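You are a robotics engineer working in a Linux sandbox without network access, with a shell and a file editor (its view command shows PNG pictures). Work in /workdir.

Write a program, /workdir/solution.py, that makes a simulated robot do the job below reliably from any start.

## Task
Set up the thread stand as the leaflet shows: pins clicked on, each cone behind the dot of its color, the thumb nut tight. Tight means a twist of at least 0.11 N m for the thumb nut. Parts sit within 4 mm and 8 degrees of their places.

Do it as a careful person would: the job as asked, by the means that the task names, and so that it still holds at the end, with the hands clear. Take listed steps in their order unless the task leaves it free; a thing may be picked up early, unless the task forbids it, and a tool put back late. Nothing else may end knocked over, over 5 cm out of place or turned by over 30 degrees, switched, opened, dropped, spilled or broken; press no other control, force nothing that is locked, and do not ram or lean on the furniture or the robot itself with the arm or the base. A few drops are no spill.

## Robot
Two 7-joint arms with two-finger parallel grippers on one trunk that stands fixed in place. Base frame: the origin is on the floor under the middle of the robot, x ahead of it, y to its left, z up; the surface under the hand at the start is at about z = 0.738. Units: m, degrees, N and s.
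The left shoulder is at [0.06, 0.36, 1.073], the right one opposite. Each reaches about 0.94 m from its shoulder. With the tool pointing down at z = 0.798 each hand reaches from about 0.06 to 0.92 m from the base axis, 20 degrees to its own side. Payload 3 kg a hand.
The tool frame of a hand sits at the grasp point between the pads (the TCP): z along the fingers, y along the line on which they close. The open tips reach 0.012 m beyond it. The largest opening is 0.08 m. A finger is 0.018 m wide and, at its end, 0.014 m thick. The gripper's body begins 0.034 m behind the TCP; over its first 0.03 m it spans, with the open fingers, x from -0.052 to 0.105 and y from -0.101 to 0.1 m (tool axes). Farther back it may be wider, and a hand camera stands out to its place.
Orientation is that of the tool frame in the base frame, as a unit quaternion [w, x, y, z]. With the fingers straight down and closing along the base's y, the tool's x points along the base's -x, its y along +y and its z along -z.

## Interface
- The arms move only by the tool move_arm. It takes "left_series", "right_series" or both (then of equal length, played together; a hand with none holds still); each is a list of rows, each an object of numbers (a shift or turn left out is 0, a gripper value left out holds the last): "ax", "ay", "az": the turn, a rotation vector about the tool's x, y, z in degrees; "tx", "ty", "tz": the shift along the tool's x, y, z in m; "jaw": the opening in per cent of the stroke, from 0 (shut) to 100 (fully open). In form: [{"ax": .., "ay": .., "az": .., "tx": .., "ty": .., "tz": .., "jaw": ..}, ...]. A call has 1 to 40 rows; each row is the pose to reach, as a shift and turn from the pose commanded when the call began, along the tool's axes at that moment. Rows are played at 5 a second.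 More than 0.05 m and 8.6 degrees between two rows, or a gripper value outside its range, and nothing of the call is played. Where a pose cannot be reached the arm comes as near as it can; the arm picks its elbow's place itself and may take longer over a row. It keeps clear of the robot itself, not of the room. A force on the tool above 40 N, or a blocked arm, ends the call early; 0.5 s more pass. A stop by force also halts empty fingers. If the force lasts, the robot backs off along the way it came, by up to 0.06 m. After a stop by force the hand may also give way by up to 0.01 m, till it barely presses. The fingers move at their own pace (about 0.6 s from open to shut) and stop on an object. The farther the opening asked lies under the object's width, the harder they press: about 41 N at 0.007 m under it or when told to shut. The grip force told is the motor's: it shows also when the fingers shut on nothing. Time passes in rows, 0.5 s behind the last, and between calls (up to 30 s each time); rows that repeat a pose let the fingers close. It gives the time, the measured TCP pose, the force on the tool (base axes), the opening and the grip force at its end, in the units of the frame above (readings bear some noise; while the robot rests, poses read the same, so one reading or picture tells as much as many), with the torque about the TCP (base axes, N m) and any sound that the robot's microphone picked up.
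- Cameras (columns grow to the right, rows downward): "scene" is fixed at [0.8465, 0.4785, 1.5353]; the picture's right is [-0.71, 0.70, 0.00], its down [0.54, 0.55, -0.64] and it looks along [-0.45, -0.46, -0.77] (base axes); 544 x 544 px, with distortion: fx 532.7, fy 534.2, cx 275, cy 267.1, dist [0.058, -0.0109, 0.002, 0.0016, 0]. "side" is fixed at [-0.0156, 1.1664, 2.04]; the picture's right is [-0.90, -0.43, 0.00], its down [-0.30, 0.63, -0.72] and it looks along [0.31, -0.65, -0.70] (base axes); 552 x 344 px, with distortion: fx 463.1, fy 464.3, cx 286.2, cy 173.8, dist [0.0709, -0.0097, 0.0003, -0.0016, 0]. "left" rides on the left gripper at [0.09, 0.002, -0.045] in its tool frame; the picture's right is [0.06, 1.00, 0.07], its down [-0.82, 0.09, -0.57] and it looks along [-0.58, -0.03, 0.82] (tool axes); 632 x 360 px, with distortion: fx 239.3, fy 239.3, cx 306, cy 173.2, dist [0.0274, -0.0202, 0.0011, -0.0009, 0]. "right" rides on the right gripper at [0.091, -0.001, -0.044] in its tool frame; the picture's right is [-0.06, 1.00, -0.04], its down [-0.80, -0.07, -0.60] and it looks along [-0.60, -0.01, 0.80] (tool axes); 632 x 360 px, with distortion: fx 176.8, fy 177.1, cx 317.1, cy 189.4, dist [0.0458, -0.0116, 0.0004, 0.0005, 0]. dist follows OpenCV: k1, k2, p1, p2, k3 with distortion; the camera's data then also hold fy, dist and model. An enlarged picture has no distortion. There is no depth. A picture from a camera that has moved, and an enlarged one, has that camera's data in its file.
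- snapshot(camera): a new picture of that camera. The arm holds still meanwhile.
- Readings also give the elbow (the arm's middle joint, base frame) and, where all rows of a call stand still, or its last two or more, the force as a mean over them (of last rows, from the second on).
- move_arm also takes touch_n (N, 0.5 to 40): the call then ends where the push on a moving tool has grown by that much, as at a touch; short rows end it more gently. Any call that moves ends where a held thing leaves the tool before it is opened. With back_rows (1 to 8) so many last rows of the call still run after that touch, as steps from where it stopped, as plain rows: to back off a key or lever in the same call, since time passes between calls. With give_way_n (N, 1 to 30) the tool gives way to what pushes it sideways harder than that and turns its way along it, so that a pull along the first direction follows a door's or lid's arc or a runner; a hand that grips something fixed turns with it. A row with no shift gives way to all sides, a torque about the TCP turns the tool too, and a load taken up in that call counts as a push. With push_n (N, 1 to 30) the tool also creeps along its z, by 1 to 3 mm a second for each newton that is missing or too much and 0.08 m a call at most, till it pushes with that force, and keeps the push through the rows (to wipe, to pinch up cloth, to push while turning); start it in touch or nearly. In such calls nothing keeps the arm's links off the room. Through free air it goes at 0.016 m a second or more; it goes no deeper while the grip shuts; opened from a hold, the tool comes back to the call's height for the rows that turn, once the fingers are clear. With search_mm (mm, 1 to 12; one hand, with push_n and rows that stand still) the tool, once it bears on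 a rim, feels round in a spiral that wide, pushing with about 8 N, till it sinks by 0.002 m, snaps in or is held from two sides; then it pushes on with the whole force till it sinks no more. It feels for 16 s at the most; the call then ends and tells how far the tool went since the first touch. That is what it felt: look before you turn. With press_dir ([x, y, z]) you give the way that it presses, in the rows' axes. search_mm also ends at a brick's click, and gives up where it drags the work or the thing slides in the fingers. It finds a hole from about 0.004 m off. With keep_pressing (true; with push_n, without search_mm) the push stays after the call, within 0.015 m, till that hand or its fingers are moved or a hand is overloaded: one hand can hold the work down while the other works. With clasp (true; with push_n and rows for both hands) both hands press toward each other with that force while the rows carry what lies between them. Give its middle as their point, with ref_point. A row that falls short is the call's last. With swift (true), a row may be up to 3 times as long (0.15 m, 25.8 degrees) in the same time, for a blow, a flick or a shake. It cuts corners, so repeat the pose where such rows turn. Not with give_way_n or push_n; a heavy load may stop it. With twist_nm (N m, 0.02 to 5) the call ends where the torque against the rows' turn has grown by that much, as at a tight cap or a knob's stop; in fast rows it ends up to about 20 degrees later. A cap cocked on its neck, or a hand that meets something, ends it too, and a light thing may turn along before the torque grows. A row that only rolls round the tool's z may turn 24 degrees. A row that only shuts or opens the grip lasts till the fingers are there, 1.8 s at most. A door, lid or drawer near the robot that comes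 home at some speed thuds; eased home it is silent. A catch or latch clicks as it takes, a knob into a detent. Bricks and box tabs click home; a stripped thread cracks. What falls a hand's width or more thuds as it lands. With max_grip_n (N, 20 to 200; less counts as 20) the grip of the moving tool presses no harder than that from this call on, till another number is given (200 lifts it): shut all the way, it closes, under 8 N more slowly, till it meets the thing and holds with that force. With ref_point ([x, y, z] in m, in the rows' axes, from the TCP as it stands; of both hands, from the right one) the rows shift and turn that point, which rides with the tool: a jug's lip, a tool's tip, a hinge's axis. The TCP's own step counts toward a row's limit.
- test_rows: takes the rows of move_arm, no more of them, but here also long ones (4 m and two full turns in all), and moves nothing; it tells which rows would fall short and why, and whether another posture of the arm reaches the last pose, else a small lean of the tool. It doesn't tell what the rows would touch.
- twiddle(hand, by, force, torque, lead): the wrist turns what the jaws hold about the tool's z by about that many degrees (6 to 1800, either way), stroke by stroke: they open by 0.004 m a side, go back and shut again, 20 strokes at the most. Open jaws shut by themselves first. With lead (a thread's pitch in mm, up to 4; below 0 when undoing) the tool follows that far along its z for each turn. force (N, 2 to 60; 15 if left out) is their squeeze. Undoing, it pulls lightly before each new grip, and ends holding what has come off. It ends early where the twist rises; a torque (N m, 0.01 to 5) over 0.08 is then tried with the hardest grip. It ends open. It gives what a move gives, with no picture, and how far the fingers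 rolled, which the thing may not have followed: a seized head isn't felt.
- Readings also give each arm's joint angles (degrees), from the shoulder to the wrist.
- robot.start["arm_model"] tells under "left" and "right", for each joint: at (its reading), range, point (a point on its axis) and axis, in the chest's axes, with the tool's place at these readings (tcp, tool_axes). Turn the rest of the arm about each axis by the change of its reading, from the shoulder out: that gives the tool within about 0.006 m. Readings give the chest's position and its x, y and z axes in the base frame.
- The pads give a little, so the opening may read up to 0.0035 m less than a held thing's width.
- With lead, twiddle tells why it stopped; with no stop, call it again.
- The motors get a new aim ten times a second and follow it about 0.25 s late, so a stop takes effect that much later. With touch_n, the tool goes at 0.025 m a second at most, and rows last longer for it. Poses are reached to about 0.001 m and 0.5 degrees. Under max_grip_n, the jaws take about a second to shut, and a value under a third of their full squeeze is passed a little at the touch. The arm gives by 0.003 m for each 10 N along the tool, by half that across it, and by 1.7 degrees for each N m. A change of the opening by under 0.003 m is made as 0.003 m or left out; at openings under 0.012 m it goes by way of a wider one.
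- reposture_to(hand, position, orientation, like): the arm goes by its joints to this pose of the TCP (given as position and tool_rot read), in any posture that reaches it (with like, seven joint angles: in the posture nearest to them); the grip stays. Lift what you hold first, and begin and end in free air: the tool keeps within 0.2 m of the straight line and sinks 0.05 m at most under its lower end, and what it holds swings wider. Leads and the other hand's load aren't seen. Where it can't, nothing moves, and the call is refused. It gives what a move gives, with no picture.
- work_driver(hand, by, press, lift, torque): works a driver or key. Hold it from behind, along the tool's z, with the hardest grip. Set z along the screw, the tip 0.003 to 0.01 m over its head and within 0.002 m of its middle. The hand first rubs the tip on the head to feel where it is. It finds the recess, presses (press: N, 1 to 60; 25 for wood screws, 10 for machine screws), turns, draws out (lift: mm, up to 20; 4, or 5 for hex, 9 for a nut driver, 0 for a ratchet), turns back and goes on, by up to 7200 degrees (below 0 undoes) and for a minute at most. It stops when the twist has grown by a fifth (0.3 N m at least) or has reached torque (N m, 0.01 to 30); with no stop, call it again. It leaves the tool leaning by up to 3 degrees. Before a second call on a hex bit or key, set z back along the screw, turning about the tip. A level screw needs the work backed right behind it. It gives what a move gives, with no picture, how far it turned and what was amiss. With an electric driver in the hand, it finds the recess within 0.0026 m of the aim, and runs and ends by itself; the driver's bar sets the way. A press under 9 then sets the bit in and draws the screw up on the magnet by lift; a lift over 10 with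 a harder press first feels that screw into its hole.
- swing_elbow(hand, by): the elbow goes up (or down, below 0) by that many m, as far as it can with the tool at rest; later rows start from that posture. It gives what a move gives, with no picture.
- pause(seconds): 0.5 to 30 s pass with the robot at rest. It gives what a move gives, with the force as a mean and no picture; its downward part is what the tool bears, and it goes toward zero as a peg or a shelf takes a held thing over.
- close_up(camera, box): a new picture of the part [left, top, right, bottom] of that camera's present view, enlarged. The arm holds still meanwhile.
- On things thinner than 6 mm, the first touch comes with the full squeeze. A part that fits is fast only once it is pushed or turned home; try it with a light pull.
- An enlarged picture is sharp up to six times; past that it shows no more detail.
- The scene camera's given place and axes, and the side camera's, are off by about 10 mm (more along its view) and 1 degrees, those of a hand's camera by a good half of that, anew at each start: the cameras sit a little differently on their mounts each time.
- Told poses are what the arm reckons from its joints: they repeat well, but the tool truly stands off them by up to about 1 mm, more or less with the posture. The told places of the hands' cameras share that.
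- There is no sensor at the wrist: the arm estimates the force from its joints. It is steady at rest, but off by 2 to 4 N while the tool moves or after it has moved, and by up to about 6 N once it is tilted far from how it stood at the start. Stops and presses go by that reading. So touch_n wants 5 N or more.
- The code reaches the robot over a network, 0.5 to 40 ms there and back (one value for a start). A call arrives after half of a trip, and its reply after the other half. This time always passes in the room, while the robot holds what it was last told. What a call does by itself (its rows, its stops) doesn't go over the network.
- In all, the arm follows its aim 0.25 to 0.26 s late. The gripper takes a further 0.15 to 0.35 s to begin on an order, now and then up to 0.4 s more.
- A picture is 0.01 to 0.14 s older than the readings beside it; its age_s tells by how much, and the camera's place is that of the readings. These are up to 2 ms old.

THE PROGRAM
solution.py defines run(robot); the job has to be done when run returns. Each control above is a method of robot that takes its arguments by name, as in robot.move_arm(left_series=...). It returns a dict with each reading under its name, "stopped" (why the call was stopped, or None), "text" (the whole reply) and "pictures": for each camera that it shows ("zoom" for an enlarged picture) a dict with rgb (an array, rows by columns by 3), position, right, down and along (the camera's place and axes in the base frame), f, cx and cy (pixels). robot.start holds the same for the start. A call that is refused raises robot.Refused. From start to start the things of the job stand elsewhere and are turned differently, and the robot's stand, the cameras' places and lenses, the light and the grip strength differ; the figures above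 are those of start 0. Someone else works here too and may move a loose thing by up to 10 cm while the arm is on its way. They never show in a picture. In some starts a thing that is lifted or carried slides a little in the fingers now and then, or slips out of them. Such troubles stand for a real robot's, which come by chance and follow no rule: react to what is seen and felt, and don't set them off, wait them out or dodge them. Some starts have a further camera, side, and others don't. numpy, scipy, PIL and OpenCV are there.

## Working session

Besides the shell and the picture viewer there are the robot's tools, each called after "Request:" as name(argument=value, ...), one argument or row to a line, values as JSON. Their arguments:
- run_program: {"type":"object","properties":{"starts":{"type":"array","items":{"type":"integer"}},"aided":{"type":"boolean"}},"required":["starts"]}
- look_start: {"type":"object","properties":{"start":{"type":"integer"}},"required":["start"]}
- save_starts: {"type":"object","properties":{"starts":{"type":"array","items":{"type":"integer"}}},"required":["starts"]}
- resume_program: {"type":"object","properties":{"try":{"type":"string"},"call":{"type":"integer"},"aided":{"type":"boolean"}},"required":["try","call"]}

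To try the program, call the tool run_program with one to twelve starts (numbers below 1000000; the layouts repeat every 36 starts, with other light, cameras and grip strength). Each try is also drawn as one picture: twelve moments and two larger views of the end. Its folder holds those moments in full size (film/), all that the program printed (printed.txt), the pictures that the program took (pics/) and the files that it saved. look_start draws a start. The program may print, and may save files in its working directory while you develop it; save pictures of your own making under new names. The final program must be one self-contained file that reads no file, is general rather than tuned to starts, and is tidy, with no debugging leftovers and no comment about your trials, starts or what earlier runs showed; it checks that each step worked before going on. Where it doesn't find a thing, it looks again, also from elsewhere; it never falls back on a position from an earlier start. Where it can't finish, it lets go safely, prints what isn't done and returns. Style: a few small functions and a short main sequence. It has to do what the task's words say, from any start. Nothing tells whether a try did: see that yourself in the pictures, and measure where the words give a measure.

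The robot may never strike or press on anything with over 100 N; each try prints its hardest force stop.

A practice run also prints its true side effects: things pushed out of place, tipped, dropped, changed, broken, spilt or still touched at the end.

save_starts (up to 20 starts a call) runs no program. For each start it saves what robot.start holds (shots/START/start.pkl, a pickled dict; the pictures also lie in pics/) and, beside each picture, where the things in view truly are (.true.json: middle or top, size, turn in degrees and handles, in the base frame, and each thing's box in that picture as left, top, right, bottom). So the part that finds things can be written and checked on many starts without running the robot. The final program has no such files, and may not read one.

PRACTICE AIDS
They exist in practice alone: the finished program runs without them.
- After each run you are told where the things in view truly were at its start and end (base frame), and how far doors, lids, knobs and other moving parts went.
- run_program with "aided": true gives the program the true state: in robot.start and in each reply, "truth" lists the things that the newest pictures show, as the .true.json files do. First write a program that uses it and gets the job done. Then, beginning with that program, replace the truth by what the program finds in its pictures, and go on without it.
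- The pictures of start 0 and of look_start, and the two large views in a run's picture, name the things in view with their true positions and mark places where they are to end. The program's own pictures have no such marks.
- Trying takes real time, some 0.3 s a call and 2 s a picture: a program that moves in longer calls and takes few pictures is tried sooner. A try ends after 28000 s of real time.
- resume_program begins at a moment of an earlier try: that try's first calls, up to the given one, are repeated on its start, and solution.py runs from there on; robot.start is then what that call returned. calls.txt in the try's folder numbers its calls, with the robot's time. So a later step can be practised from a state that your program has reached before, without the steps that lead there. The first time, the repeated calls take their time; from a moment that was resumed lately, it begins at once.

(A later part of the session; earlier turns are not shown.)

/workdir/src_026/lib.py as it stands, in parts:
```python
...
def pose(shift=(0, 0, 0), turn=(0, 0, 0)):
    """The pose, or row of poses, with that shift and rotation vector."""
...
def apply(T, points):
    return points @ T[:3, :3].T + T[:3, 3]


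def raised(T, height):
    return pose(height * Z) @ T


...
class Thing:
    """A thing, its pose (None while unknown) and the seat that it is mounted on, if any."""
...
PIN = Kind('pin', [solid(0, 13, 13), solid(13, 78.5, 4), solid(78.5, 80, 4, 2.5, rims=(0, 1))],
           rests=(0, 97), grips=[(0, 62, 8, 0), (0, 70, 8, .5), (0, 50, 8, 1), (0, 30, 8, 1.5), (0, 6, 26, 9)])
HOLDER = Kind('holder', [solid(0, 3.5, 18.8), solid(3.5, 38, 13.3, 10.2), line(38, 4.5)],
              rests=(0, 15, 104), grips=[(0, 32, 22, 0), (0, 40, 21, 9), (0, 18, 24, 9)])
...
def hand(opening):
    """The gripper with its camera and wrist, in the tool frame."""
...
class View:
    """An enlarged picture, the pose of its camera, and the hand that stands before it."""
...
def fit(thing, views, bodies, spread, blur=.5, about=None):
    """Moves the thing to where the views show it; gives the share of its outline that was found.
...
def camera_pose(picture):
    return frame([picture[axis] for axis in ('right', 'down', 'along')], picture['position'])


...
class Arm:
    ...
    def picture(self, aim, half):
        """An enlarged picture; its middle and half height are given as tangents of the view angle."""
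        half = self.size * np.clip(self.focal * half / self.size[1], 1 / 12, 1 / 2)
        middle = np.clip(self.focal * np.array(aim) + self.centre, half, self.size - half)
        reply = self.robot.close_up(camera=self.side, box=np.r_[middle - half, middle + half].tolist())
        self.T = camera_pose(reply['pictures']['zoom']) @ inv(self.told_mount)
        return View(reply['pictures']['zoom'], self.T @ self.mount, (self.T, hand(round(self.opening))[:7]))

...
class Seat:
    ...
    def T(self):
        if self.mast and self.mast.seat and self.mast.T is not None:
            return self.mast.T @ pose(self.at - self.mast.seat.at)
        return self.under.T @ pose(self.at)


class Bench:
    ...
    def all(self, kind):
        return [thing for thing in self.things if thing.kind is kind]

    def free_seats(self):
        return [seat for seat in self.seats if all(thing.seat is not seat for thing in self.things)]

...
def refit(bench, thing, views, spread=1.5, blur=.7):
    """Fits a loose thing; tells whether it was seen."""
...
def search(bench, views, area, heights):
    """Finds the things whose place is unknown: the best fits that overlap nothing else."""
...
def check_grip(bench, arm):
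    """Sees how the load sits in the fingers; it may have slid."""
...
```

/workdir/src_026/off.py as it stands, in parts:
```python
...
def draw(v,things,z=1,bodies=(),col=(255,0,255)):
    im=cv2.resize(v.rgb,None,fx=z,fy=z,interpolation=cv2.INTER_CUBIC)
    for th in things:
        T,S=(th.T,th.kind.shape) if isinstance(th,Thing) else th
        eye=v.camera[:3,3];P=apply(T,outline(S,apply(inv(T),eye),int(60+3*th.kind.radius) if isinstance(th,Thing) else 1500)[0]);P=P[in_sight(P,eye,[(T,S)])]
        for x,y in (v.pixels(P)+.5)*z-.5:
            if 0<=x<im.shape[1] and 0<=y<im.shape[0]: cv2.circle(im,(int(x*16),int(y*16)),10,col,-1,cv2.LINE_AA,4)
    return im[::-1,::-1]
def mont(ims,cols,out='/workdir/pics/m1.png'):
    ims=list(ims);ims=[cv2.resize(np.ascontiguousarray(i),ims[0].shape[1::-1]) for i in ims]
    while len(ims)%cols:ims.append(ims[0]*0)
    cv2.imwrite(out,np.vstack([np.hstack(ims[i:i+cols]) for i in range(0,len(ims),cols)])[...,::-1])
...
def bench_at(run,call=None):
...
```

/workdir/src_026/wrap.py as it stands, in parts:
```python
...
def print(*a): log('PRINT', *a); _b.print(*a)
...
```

View /workdir/runs/026_start243/film.png

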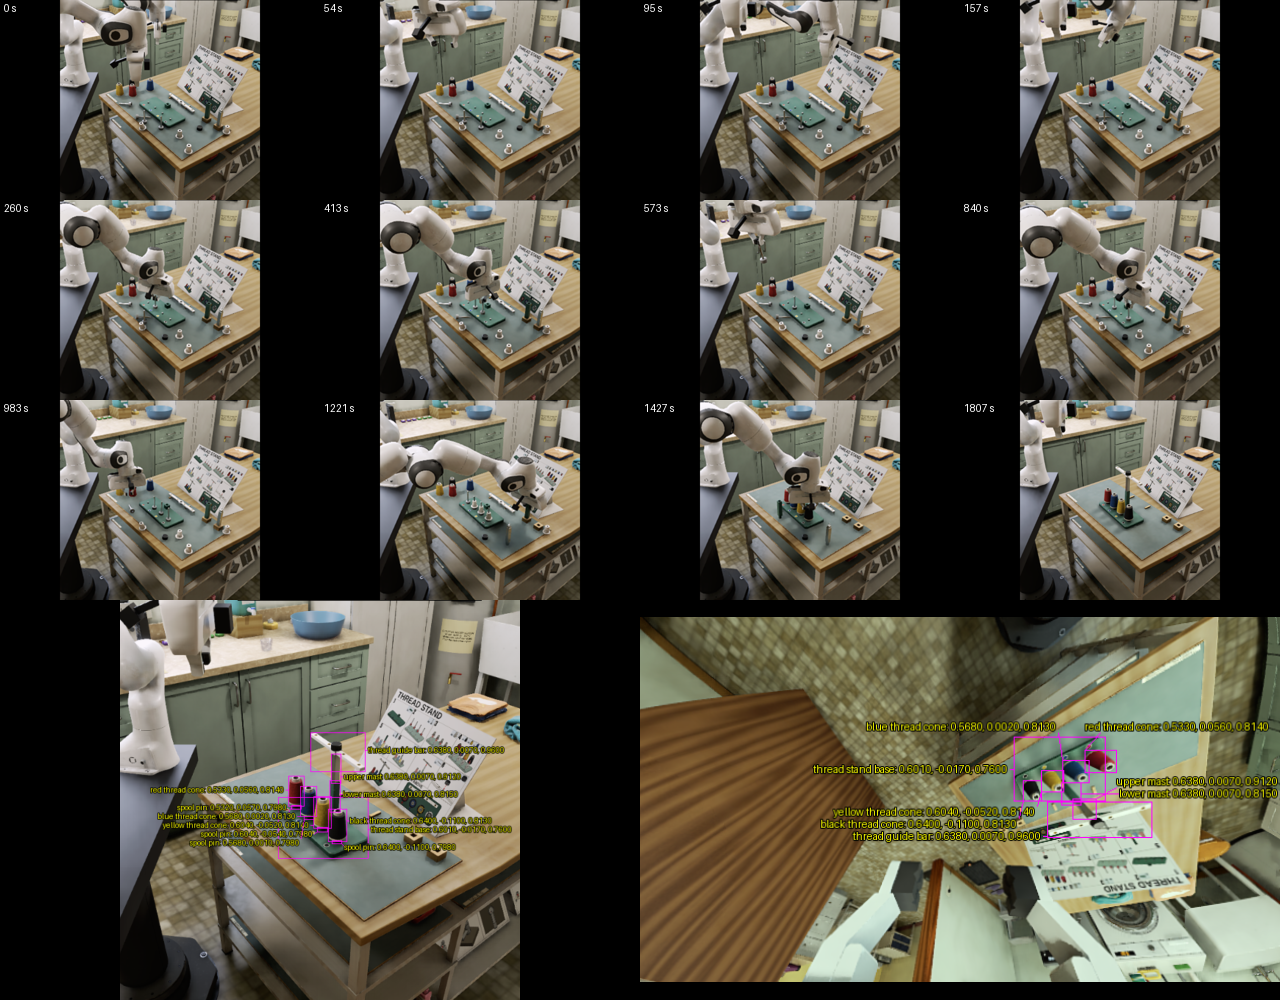

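```bash
cd /workdir; ls runs/026_start243/pics | sed -n '140,200p' | grep png | tr '\n' ' '; sed -n 151,231p runs/026_start243/calls.txt | awk '{printf "%s:%s:%s ", $1,$2,substr($4,1,2)}'; cd src; cat > a.py <<'E'
from off import *
fs=sorted(glob.glob('/workdir/runs/026_start243/pics/*zoom*.png'))
print(len(fs),fs[66])
mont([cv2.imread(f)[::-1,::-1,::-1] for f in fs[73:85]],3)
E
python a.py
```

```text
108_zoom.png 1091_zoom.png 1094_zoom.png 1096_zoom.png 1097_zoom.png 109_zoom.png 1102_zoom.png 1106_zoom.png 1108_zoom.png 110_zoom.png 1112_zoom.png 1115_zoom.png 1117_zoom.png 1119_zoom.png 111_zoom.png 1121_zoom.png 1123_zoom.png 1128_zoom.png 1135_zoom.png 1137_zoom.png 1141_zoom.png 1144_zoom.png 1146_zoom.png 1148_zoom.png 114_zoom.png 1150_zoom.png 1152_zoom.png 1157_zoom.png 115_zoom.png 1163_zoom.png 1165_zoom.png 151:210.3:te 152:214.3:mo 153:215.6:sw 154:215.6:cl 155:217.4:mo 156:217.4:cl 157:217.4:cl 158:220.0:mo 159:221.7:mo 160:222.9:mo 161:225.0:mo 162:225.0:cl 163:233.4:mo 164:233.4:te 165:235.8:mo 166:235.8:cl 167:237.5:mo 168:237.6:cl 169:241.6:mo 170:242.7:mo 171:246.1:mo 172:246.1:cl 173:246.2:te 174:250.6:mo 175:250.6:cl 176:252.3:mo 177:252.3:cl 178:252.5:cl 179:255.2:mo 180:257.4:mo 181:258.9:mo 182:260.4:mo 183:262.0:mo 184:263.5:mo 185:264.6:mo 186:266.5:mo 187:266.6:cl 188:273.5:mo 189:273.5:te 190:278.6:mo 191:278.6:cl 192:280.4:mo 193:280.4:cl 194:284.6:mo 195:285.8:mo 196:288.9:mo 197:288.9:cl 198:289.1:te 199:293.8:mo 200:293.8:cl 201:295.5:mo 202:295.6:cl 203:295.7:cl 204:298.2:mo 205:299.4:mo 206:300.5:mo 207:300.5:cl 208:302.1:mo 209:303.6:mo 210:304.7:mo 211:304.7:cl 212:306.1:mo 213:307.5:mo 214:308.6:mo 215:308.6:cl 216:310.1:mo 217:311.2:mo 218:312.3:mo 219:312.3:cl 220:314.0:mo 221:315.1:mo 222:316.2:mo 223:316.2:cl 224:318.1:mo 225:319.2:mo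 226:320.3:mo 227:320.3:cl 228:322.2:mo 229:323.3:mo 230:324.4:mo 231:325.4:pa 429 /workdir/runs/026_start243/pics/1091_zoom.png
```

View /workdir/pics/m1.png

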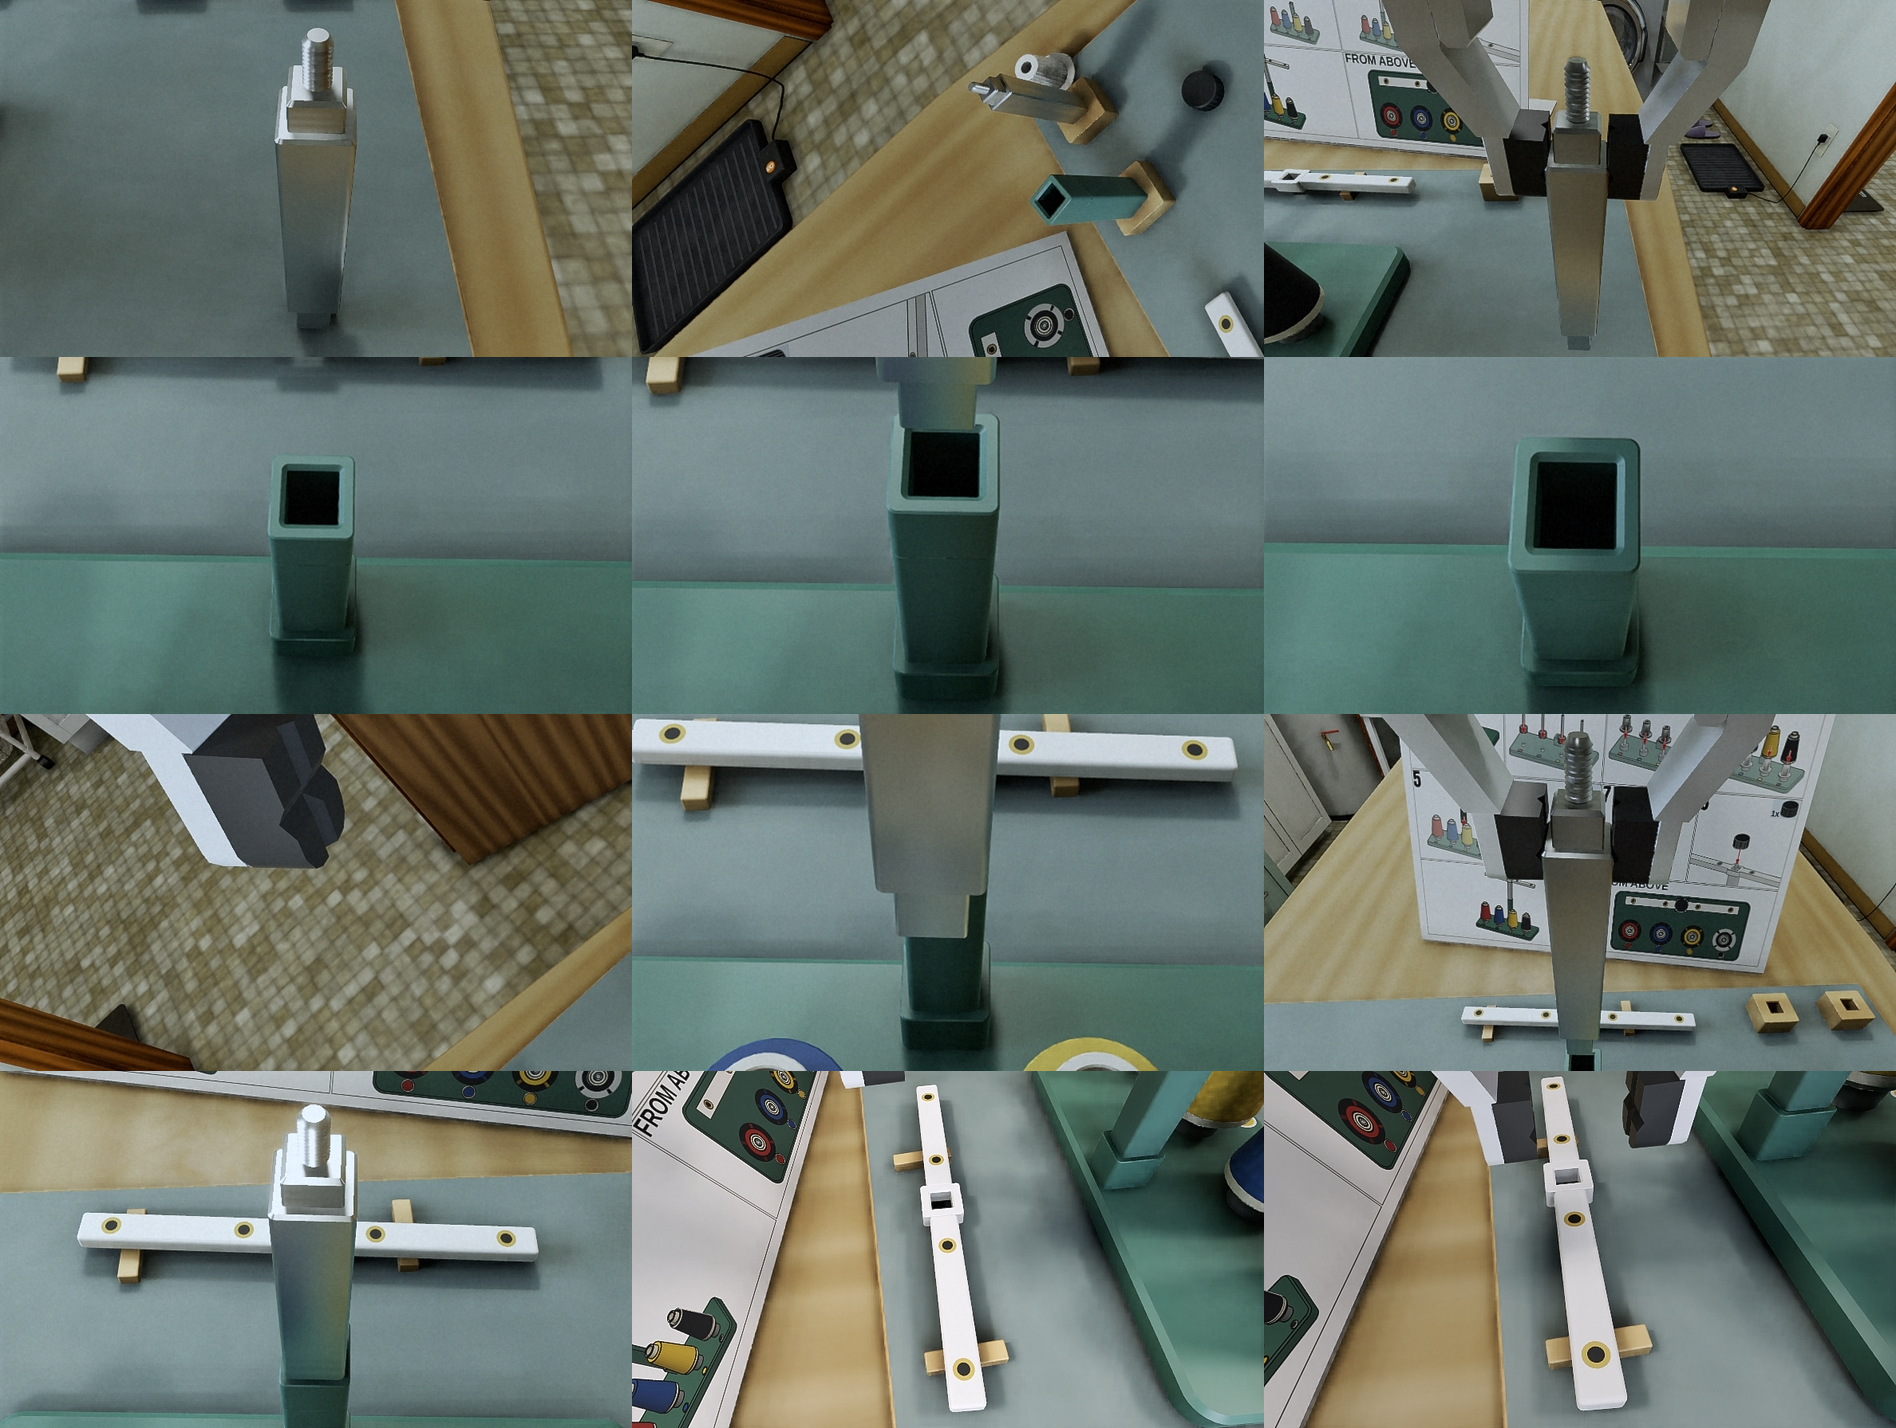

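```bash
cd /workdir/src; ls ../runs/026_start243/pics | grep -E '^(19|20|21|22|23|24)[0-9]_.*png' | tr '\n' ' '; head -c 500 ../runs/026_start243/pics/$(ls ../runs/026_start243/pics | grep -E '^21[0-9]_.*json' | head -1); cat > a.py <<'E'
from off import *
fs=sorted(glob.glob('/workdir/runs/026_start243/pics/*zoom*.png'),key=lambda f:int(os.path.basename(f).split('_')[0]))
calls=[int(l.split()[0]) for l in open('/workdir/runs/026_start243/calls.txt') if 'close_up' in l]
mont([cv2.imread(fs[calls.index(c)])[::-1,::-1,::-1] for c in (193,197,202,203,207,227)],2)
E
python a.py
```

```text
192_zoom.png 194_zoom.png 199_zoom.png 202_zoom.png 204_zoom.png 205_zoom.png 215_zoom.png 220_zoom.png 222_zoom.png 226_zoom.png 230_zoom.png 232_zoom.png 233_zoom.png 237_zoom.png 241_zoom.png 245_zoom.png {"position": [0.5348, -0.0758, 0.9383], "right": [-0.9175, 0.3964, -0.034], "down": [0.2967, 0.7388, 0.6051], "along": [0.265, 0.5451, -0.7954], "f": 786.6, "cx": 271.9, "cy": 267.1, "age_s": 0.023}
```

View /workdir/pics/m1.png

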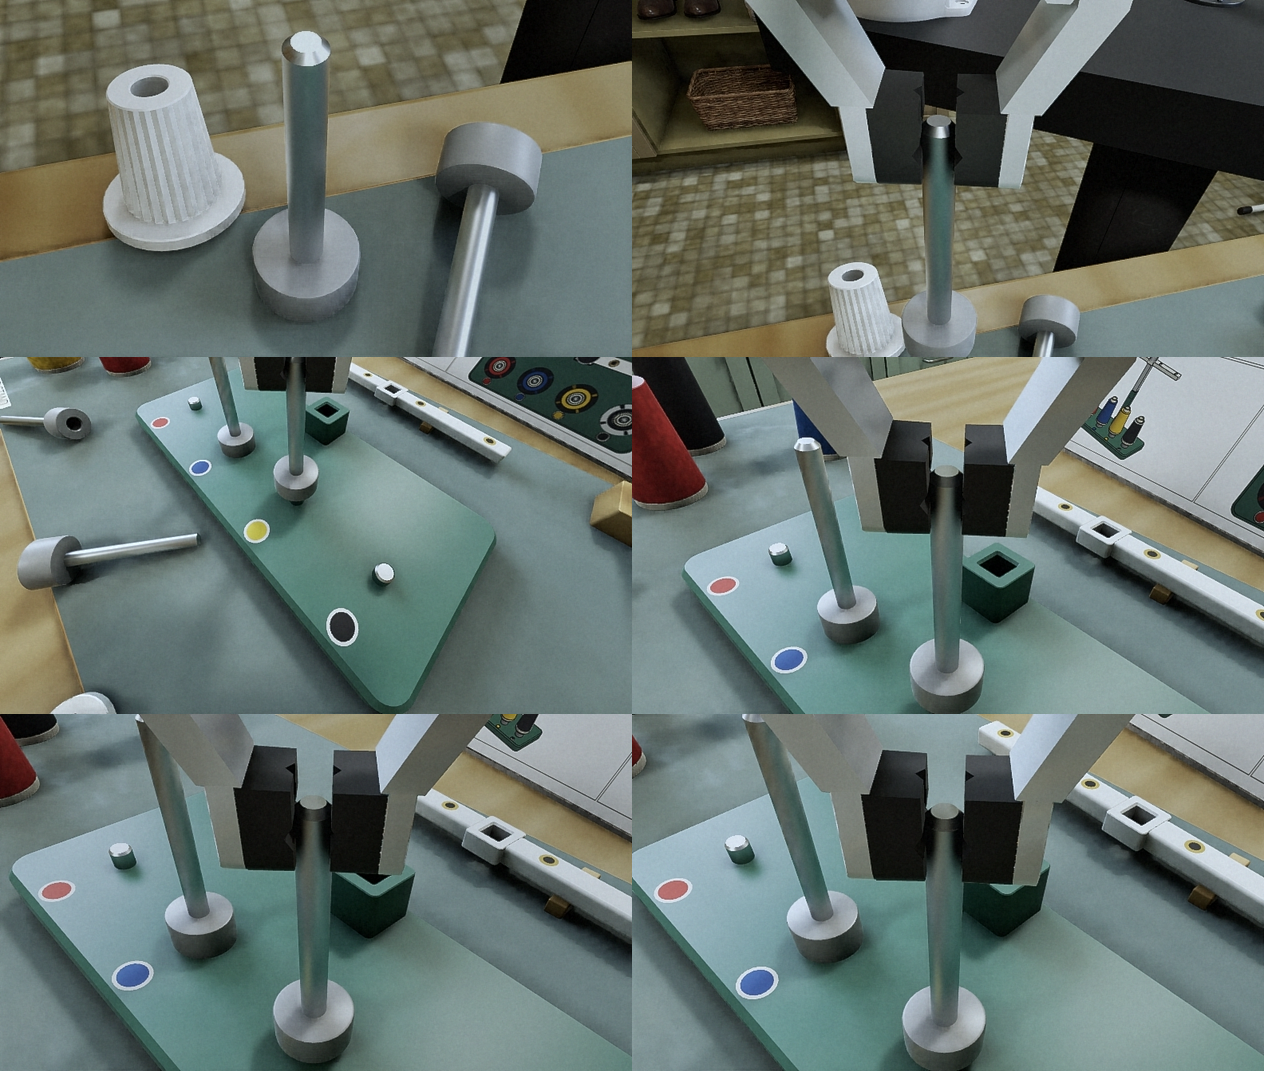

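```bash
cd /workdir/src; cat > stop.py <<'E'


_advance = advance
def advance(bench):
    if bench.free_seats()[0].kind is HOLDER: raise SystemError('enough')
    _advance(bench)
def report(bench): pass
HALTS = 1
E
../build.sh wrap.py stop.py
```

```text
(no output)
```

Request:
run_program(
  starts=[243,237,241],
  aided=true,
)

```text
start 243: the program ran to its end; ended at 588 s after 395 calls; force stops 0; side effects: none; picture: runs/027_start243/film.png
truly, at the start (base frame, m): thread stand base middle [0.607, -0.012, 0.76], turned -54.0 degrees; cone holder middle [0.505, -0.149, 0.756], turned -30.0 degrees; red thread cone middle [0.435, 0.173, 0.778], turned 52.0 degrees; cone holder middle [0.688, -0.217, 0.759], turned -147.0 degrees; blue thread cone middle [0.542, 0.243, 0.778], turned 10.0 degrees; cone holder middle [0.926, -0.185, 0.759], turned -123.0 degrees; yellow thread cone middle [0.355, 0.186, 0.778], turned 97.0 degrees; cone holder middle [0.719, -0.319, 0.759], turned -16.0 degrees; black thread cone middle [0.429, 0.258, 0.778], turned -54.0 degrees; lower mast middle [0.844, -0.089, 0.796], turned 137.0 degrees; upper mast middle [0.892, -0.153, 0.803], turned 127.0 degrees; thread guide bar middle [0.724, 0.071, 0.753], turned 122.0 degrees; spool pin middle [0.399, 0.062, 0.749], turned 161.0 degrees; spool pin middle [0.509, -0.066, 0.749], turned 6.0 degrees; spool pin middle [0.516, -0.104, 0.78], turned -34.0 degrees; spool pin middle [0.601, -0.155, 0.78], turned 155.0 degrees
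truly, at the end (base frame, m): thread stand base middle [0.607, -0.012, 0.76], turned -54.0 degrees; cone holder middle [0.505, -0.149, 0.756], turned -30.0 degrees; red thread cone middle [0.435, 0.173, 0.778], turned 52.0 degrees; cone holder middle [0.688, -0.217, 0.759], turned -147.0 degrees; blue thread cone middle [0.542, 0.243, 0.778], turned 10.0 degrees; cone holder middle [0.926, -0.185, 0.759], turned -123.0 degrees; yellow thread cone middle [0.355, 0.186, 0.778], turned 97.0 degrees; cone holder middle [0.719, -0.319, 0.759], turned -16.0 degrees; black thread cone middle [0.429, 0.258, 0.778], turned -54.0 degrees; lower mast middle [0.844, -0.089, 0.796], turned 137.0 degrees; upper mast middle [0.892, -0.153, 0.803], turned 127.0 degrees; thread guide bar middle [0.724, 0.071, 0.753], turned 122.0 degrees; spool pin middle [0.651, -0.102, 0.798], turned -36.0 degrees; spool pin middle [0.534, 0.058, 0.798], turned 50.0 degrees; spool pin middle [0.612, -0.049, 0.798], turned -153.0 degrees; spool pin middle [0.573, 0.004, 0.798], turned 49.0 degrees
it found no way there; nothing moved; looking again
Giving up: enough

start 237: the program ran to its end; ended at 456 s after 311 calls; force stops 0; side effects: none; picture: runs/027_start237/film.png
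truly, at the start (base frame, m): thread stand base middle [0.686, -0.047, 0.757], turned 57.0 degrees; cone holder middle [0.54, -0.292, 0.756], turned 179.0 degrees; red thread cone middle [0.835, 0.291, 0.776], turned 32.0 degrees; cone holder middle [0.416, -0.141, 0.756], turned -105.0 degrees; blue thread cone middle [0.809, 0.163, 0.776], turned 145.0 degrees; cone holder middle [0.53, -0.091, 0.756], turned 71.0 degrees; yellow thread cone middle [0.884, 0.212, 0.776], turned -24.0 degrees; cone holder middle [0.43, -0.216, 0.756], turned -21.0 degrees; black thread cone middle [0.889, 0.117, 0.776], turned -84.0 degrees; lower mast middle [0.672, -0.257, 0.793], turned 62.0 degrees; upper mast middle [0.622, -0.32, 0.801], turned 132.0 degrees; thread guide bar middle [0.8, -0.085, 0.75], turned 56.0 degrees; spool pin middle [0.704, 0.174, 0.746], turned 136.0 degrees; spool pin middle [0.642, 0.117, 0.777], turned 62.0 degrees; spool pin middle [0.624, 0.055, 0.746], turned -2.0 degrees; spool pin middle [0.555, -0.034, 0.777], turned -123.0 degrees
truly, at the end (base frame, m): thread stand base middle [0.686, -0.047, 0.757], turned 57.0 degrees; cone holder middle [0.54, -0.292, 0.756], turned 179.0 degrees; red thread cone middle [0.835, 0.291, 0.776], turned 32.0 degrees; cone holder middle [0.416, -0.141, 0.756], turned -105.0 degrees; blue thread cone middle [0.809, 0.163, 0.776], turned 145.0 degrees; cone holder middle [0.53, -0.091, 0.756], turned 71.0 degrees; yellow thread cone middle [0.884, 0.212, 0.776], turned -24.0 degrees; cone holder middle [0.43, -0.216, 0.756], turned -21.0 degrees; black thread cone middle [0.889, 0.117, 0.776], turned -84.0 degrees; lower mast middle [0.672, -0.257, 0.793], turned 62.0 degrees; upper mast middle [0.622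, -0.32, 0.801], turned 132.0 degrees; thread guide bar middle [0.482, -0.176, 0.742], turned 102.0 degrees; spool pin middle [0.756, 0.025, 0.795], turned 101.0 degrees; spool pin middle [0.72, -0.03, 0.795], turned 85.0 degrees; spool pin middle [0.683, -0.085, 0.795], turned 161.0 degrees; spool pin middle [0.647, -0.14, 0.796], turned -110.0 degrees
Giving up: enough

start 241: the program ran to its end; ended at 458 s after 297 calls; force stops 0; side effects: none; picture: runs/027_start241/film.png
truly, at the start (base frame, m): thread stand base middle [0.713, 0.127, 0.764], turned -128.0 degrees; cone holder middle [0.469, -0.051, 0.763], turned 101.0 degrees; red thread cone middle [0.917, 0.358, 0.782], turned -23.0 degrees; cone holder middle [0.51, -0.148, 0.763], turned 53.0 degrees; blue thread cone middle [0.823, 0.413, 0.782], turned -116.0 degrees; cone holder middle [0.587, -0.041, 0.763], turned 162.0 degrees; yellow thread cone middle [0.801, 0.28, 0.782], turned -126.0 degrees; cone holder middle [0.615, -0.087, 0.763], turned 108.0 degrees; black thread cone middle [0.891, 0.266, 0.782], turned 47.0 degrees; lower mast middle [0.663, -0.132, 0.8], turned 150.0 degrees; upper mast middle [0.613, -0.194, 0.807], turned -45.0 degrees; thread guide bar middle [0.816, 0.048, 0.757], turned 47.0 degrees; spool pin middle [0.702, 0.287, 0.753], turned 155.0 degrees; spool pin middle [0.654, 0.256, 0.753], turned 143.0 degrees; spool pin middle [0.58, 0.127, 0.753], turned -44.0 degrees; spool pin middle [0.537, 0.088, 0.753], turned 129.0 degrees
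truly, at the end (base frame, m): thread stand base middle [0.713, 0.127, 0.764], turned -128.0 degrees; cone holder middle [0.469, -0.051, 0.763], turned 101.0 degrees; red thread cone middle [0.917, 0.358, 0.782], turned -23.0 degrees; cone holder middle [0.51, -0.148, 0.763], turned 53.0 degrees; blue thread cone middle [0.823, 0.413, 0.782], turned -116.0 degrees; cone holder middle [0.587, -0.041, 0.763], turned 162.0 degrees; yellow thread cone middle [0.801, 0.28, 0.782], turned -126.0 degrees; cone holder middle [0.615, -0.087, 0.763], turned 108.0 degrees; black thread cone middle [0.891, 0.266, 0.782], turned 47.0 degrees; lower mast middle [0.663, -0.132, 0.8], turned 150.0 degrees; upper mast middle [0.613, -0.194, 0.807], turned -45.0 degrees; thread guide bar middle [0.816, 0.048, 0.757], turned 47.0 degrees; spool pin middle [0.76, 0.216, 0.802], turned 143.0 degrees; spool pin middle [0.638, 0.061, 0.802], turned 96.0 degrees; spool pin middle [0.72, 0.164, 0.802], turned 130.0 degrees; spool pin middle [0.679, 0.112, 0.802], turned 113.0 degrees
Giving up: enough
```

```bash
cd /workdir/src; cat > raw.py <<'E'
from off import *
import json
def raw_view(run,call,arm,opening):
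    fs=sorted(glob.glob(f'/workdir/runs/{run}/pics/*zoom*.png'),key=lambda f:int(os.path.basename(f).split('_')[0]))
    calls=[int(l.split()[0]) for l in open(f'/workdir/runs/{run}/calls.txt') if 'close_up' in l]
    f=fs[calls.index(call)];p=json.load(open(f[:-3]+'json'));p['rgb']=np.ascontiguousarray(cv2.imread(f)[...,::-1])
    arm.T=camera_pose(p)@inv(arm.told_mount);arm.opening=opening
    return View(p,arm.T@arm.mount,(arm.T,hand(opening)[:7]))
E
cat > a.py <<'E'
from raw import *
run='026_start243';b=bench_at('027_start243');arm=b.arms[0]
lib.log=lambda *a:print(*a)
np.set_printoptions(precision=1)
pin=min(b.all(PIN),key=lambda t:norm(t.middle-[516,-104,780]))
V=[raw_view(run,c,arm,19) for c in (191,193)];refit(b,pin,V[1:]);refit(b,pin,V,.8,.4);print(pin.middle,pin.support)
v=raw_view(run,197,arm,7);arm.load=pin;arm.grip=inv(raised(pin.T,55))@arm.T;ims=[]
def show(g): G=inv(g);return 'foot',G[:3,3],'tip',apply(G,80*Z)
print(*show(arm.grip));lib.log=lambda *a:None
for c in (197,203,207,211,215,219,223,227):
    v=raw_view(run,c,arm,7);arm.look=lambda p:v
    check_grip(b,arm);t=Thing(PIN,pin.T);fit(t,[v],[],[.05]*6,.4)
    free=Thing(PIN,pin.T);best=[]
    for k in range(12):
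        r=np.random.default_rng(k);free.T=arm.T@pose(r.normal(size=3)*[3,.5,4],r.normal(size=3)*[1,4,0])@inv(arm.grip)
        fit(free,[v],[],(4,2,4,4,8,4),.6,arm.T);fit(free,[v],[],(2,1,2,2,2,2),.4,arm.T);best.append((free.support,inv(free.T)@arm.T))
    s,g=max(best,key=lambda x:x[0])
    print(c,round(t.support,2),*show(arm.grip),'| free',round(s,2),*show(g))
    if c in (197,203,227): ims+=[draw(v,[th],2)[:,432:832] for th in (t,Thing(PIN,arm.T@inv(g)))][c==197:]
mont(ims,5)
E
python a.py
```

```text
[ 519.3 -101.5  778.3] 0.12308488142369102
foot [10.3  4.3 68.5] tip [ -2.3  -4.3 -10.1]
197 0.25 foot [ 9.3  6.  73. ] tip [ 1.9 -4.2 -6. ] | free 0.29 foot [-15.1   5.2  76.9] tip [ 1.8 -8.  -0.2]
203 0 foot [ 9.3  6.  73. ] tip [ 1.9 -4.2 -6. ] | free 0.31 foot [-17.4   3.9  74.6] tip [ 2.7 -7.9 -1.9]
207 0.22 foot [ 7.6  5.9 73. ] tip [ 1.8 -4.3 -6.2] | free 0.31 foot [-24.9   1.1  63. ] tip [ -4.8   2.3 -14.4]
211 0.19 foot [ 7.1  6.1 72.9] tip [ 1.8 -4.4 -6.3] | free 0.3 foot [-26.1   1.6  66.5] tip [ -5.9   1.5 -10.9]
215 0.21 foot [ 7.1  5.9 72.9] tip [ 1.8 -4.5 -6.3] | free 0.26 foot [14.7  5.7 63.7] tip [  0.3  -8.7 -13.7]
219 0.1 foot [ 7.1  5.9 72.9] tip [ 1.8 -4.5 -6.3] | free 0.27 foot [-1.7 12.7 68.7] tip [ -0.    3.6 -10.7]
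223 0.18 foot [ 7.2  5.8 72.9] tip [ 1.8 -4.5 -6.3] | free 0.25 foot [10.8  5.5 65.2] tip [ -0.1  -9.  -12.7]
227 0.18 foot [ 8.4  6.2 72.9] tip [ 1.9 -4.3 -6.1] | free 0.24 foot [12.2  5.9 65.5] tip [  1.7  -8.4 -12.5]
```

View /workdir/pics/m1.png

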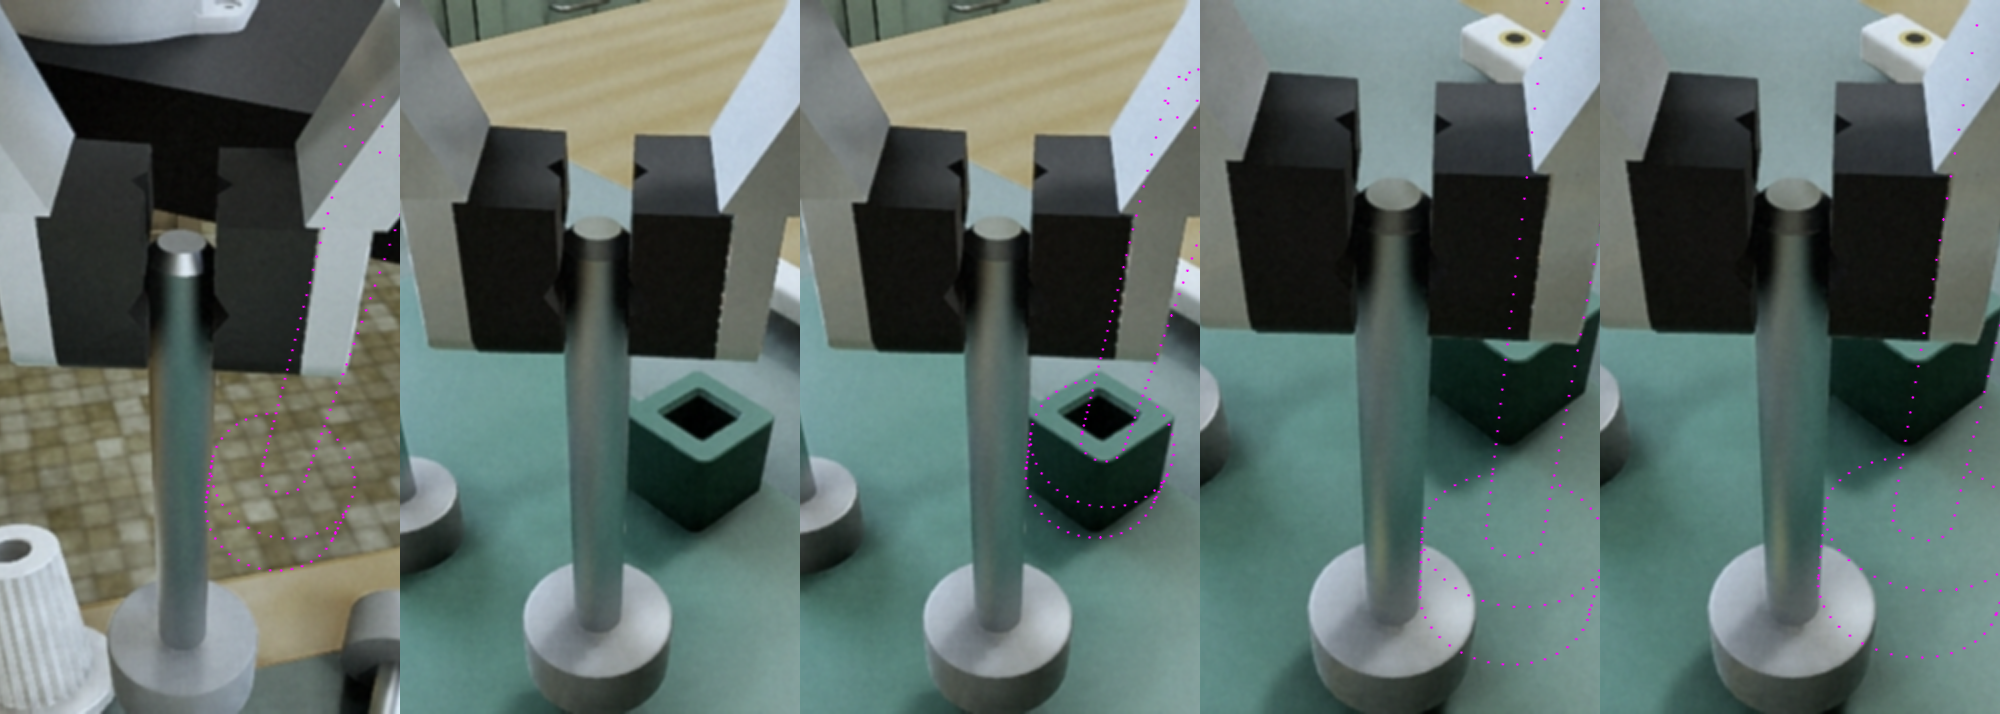

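```bash
cd /workdir/src; sed -i 's/arm=b.arms\[0\]/arm=b.arms[1]/' a.py; python a.py; grep -A8 "PLAN pin \[51[5-7]" ../runs/027_start243/log.txt | cut -c1-170 | head -12
```

```text
[ 515.2 -104.5  778.5] 0.7689594991116748
foot [-0.  -0.6 62. ] tip [  0.1  -0.4 -18. ]
197 0.33 foot [ 3.1  0.9 62.1] tip [ -0.2   0.9 -17.8] | free 0.41 foot [-1.1  0.9 69.5] tip [ -1.9   1.4 -10.5]
203 0.46 foot [-0.6  0.8 68.1] tip [  0.7   1.1 -11.9] | free 0.77 foot [-0.4  1.  81.5] tip [-1.7  0.9  1.5]
207 0.47 foot [-2.8  0.9 67.8] tip [  0.7   1.1 -12.1] | free 0.82 foot [-3.5  1.1 81.5] tip [-1.6  0.9  1.5]
211 0.49 foot [-3.3  1.2 67.7] tip [  0.6   1.1 -12.2] | free 0.84 foot [-4.1  1.6 81.5] tip [-1.6  0.9  1.5]
215 0.83 foot [-7.3  1.2 81.3] tip [-1.2  0.9  1.5] | free 0.84 foot [-7.5  1.2 81.6] tip [-1.7  0.9  1.8]
219 0.83 foot [-8.1 -0.2 81.3] tip [-1.3  0.8  1.6] | free 0.86 foot [-8.2 -0.3 81.5] tip [-1.6  1.1  1.8]
223 0.81 foot [-9.6  1.  81.3] tip [-1.4  1.1  1.8] | free 0.86 foot [-9.6  1.1 81.3] tip [-1.3  1.   1.8]
227 0.82 foot [-7.4  1.5 81.5] tip [-1.3  1.1  1.7] | free 0.84 foot [-7.4  1.6 81.6] tip [-1.6  0.9  1.8]
```

View /workdir/pics/m1.png

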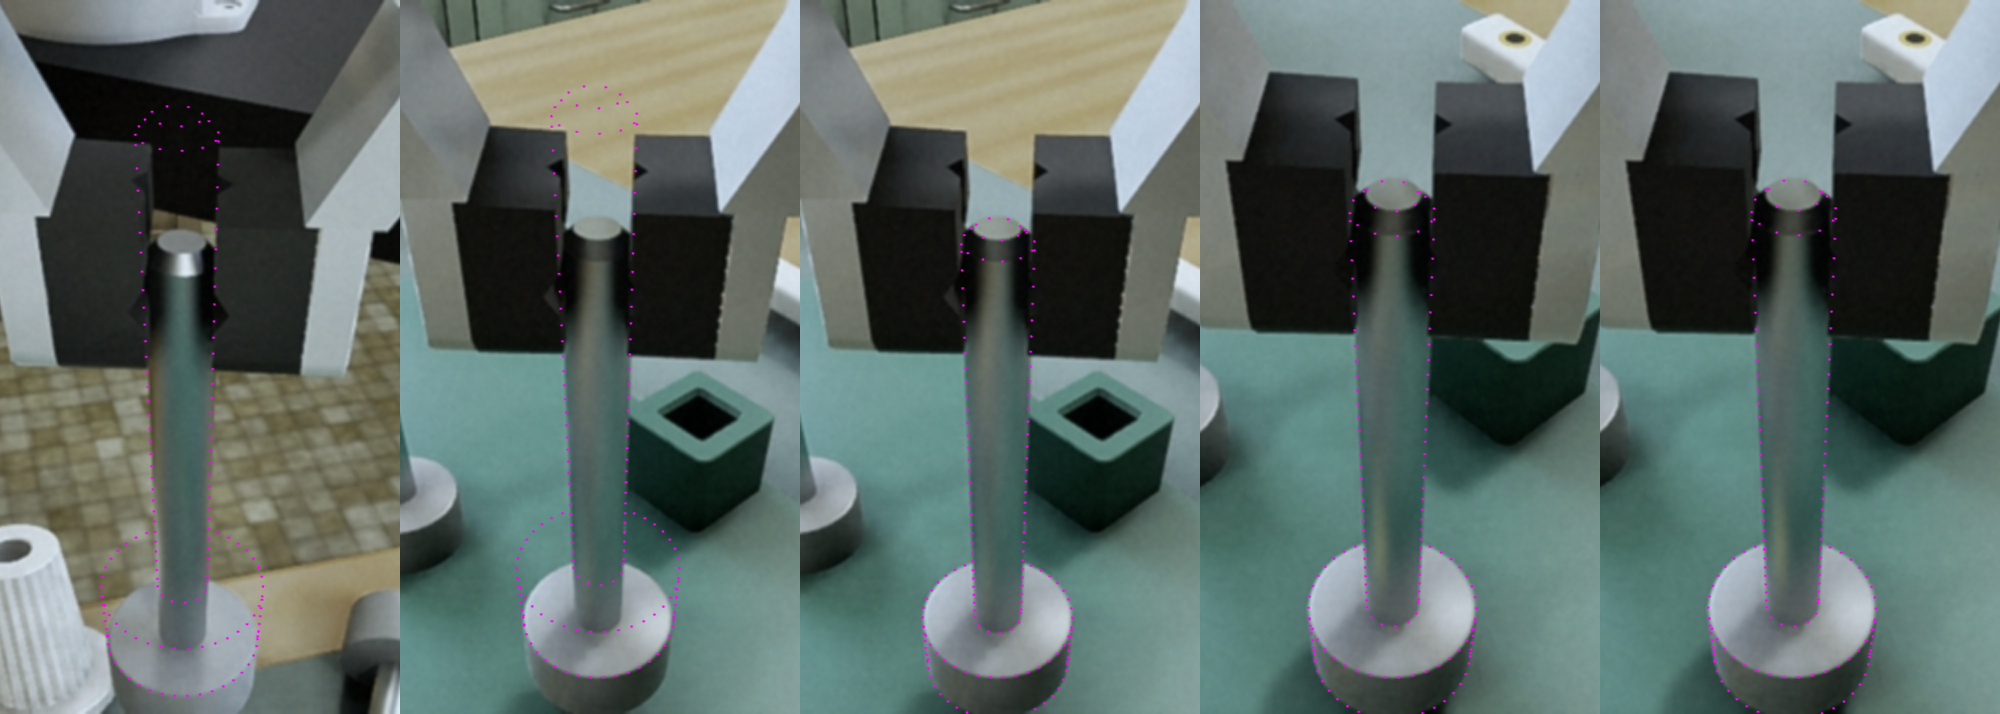

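```bash
cd /workdir/src; cat > a.py <<'E'
import re,glob,collections,numpy as np
S=collections.defaultdict(list)
for f in sorted(glob.glob('../runs/02[1-7]*/log.txt')):
    plan=''
    for l in open(f):
        if 'PLAN' in l: plan=re.search(r'PLAN ([a-z ]+) \[.*?\] (\w+) lean (\S+)',l).groups();k=0
        if '] grip [' in l:
            n=[float(x) for x in re.findall(r'-?\d+\.?\d*',l.split('] grip')[1])];k+=1
            best=n[7:14] if n[7]>n[0]+.06 else n[:7];S[plan[0]].append(best[0])
            if n[7]>n[0]+.12 or best[0]<.45: print(f.split('/')[2],re.search(r'v\d+',l)[0],*plan,k,n[0],n[7:14])
for k,v in S.items(): print(k,len(v),np.percentile(v,[0,2,10,50]))
E
python a.py
```

```text
021_start19 v167 guide bar left -30 1 0.14 [0.16, 6.3, -0.1, -1.9, 0.3, -0.0, -0.1]
021_start19 v172 guide bar left -30 2 0.13 [0.16, 4.8, -0.4, -2.6, -0.2, -1.0, -0.1]
021_start23 v179 cone left -15 1 0.77 [0.91, -2.2, 0.9, -2.5, -0.1, 0.5, 0.0]
022_start14 v196 cone left -0 2 0.61 [0.8, 0.2, 0.1, 2.9, 0.2, -0.0, 0.0]
022_start14 v221 guide bar right -15 2 0.26 [0.64, -5.0, 0.0, 2.4, 0.0, 5.1, -0.1]
022_start15 v80 pin right -0 3 0.64 [0.78, -1.1, -0.0, -3.9, 0.0, 0.7, 0.0]
022_start18 v90 pin left -97 1 0.23 [0.38, 1.4, 1.1, -3.4, -0.0, -7.9, 2.7]
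022_start18 v93 pin left -97 2 0.32 [0.77, -1.5, -1.3, 7.8, 0.3, -7.7, -1.9]
022_start18 v179 holder right 15 2 0.51 [0.7, -1.1, -0.1, 5.0, 0.0, 0.7, 0.0]
022_start21 v184 cone left -15 2 0.43 [0.74, 1.8, -0.1, 5.1, 0.5, -0.3, -0.1]
023_start28 v115 holder left -0 3 0.6 [0.74, -1.8, 0.0, 0.3, -0.0, 7.3, -0.0]
023_start30 v218 cone left -0 2 0.59 [0.74, 0.4, -0.2, 6.5, 0.1, 3.2, 0.0]
023_start33 v80 pin left -0 3 0.4 [0.83, -1.4, -0.1, -6.5, -0.0, 0.5, 0.0]
024_start101 v320 lower mast right -0 2 0.39 [0.87, 5.2, 0.0, 12.0, -0.2, -6.4, 0.0]
024_start103 v168 cone left -0 2 0.56 [0.75, -0.2, 0.2, 5.4, 0.2, -0.1, 0.0]
024_start107 v107 holder left -0 2 0.35 [0.75, -0.1, 0.0, 5.3, -0.0, 0.2, -0.0]
027_start241 v97 pin left 97 1 0.4 [0.38, -3.4, -1.4, 2.9, 0.3, -11.3, -0.1]
027_start241 v100 pin left 97 2 0.31 [0.34, -7.1, 1.6, -4.9, -0.2, -0.7, 0.9]
thumb nut 83 [0.68 0.7  0.72 0.77]
pin 508 [0.31   0.6214 0.67   0.755 ]
holder 365 [0.6  0.64 0.68 0.73]
cone 363 [0.6    0.6724 0.73   0.79  ]
lower mast 99 [0.5    0.6588 0.7    0.82  ]
upper mast 100 [0.54   0.5794 0.619  0.7   ]
guide bar 93 [0.13   0.4508 0.56   0.65  ]
```

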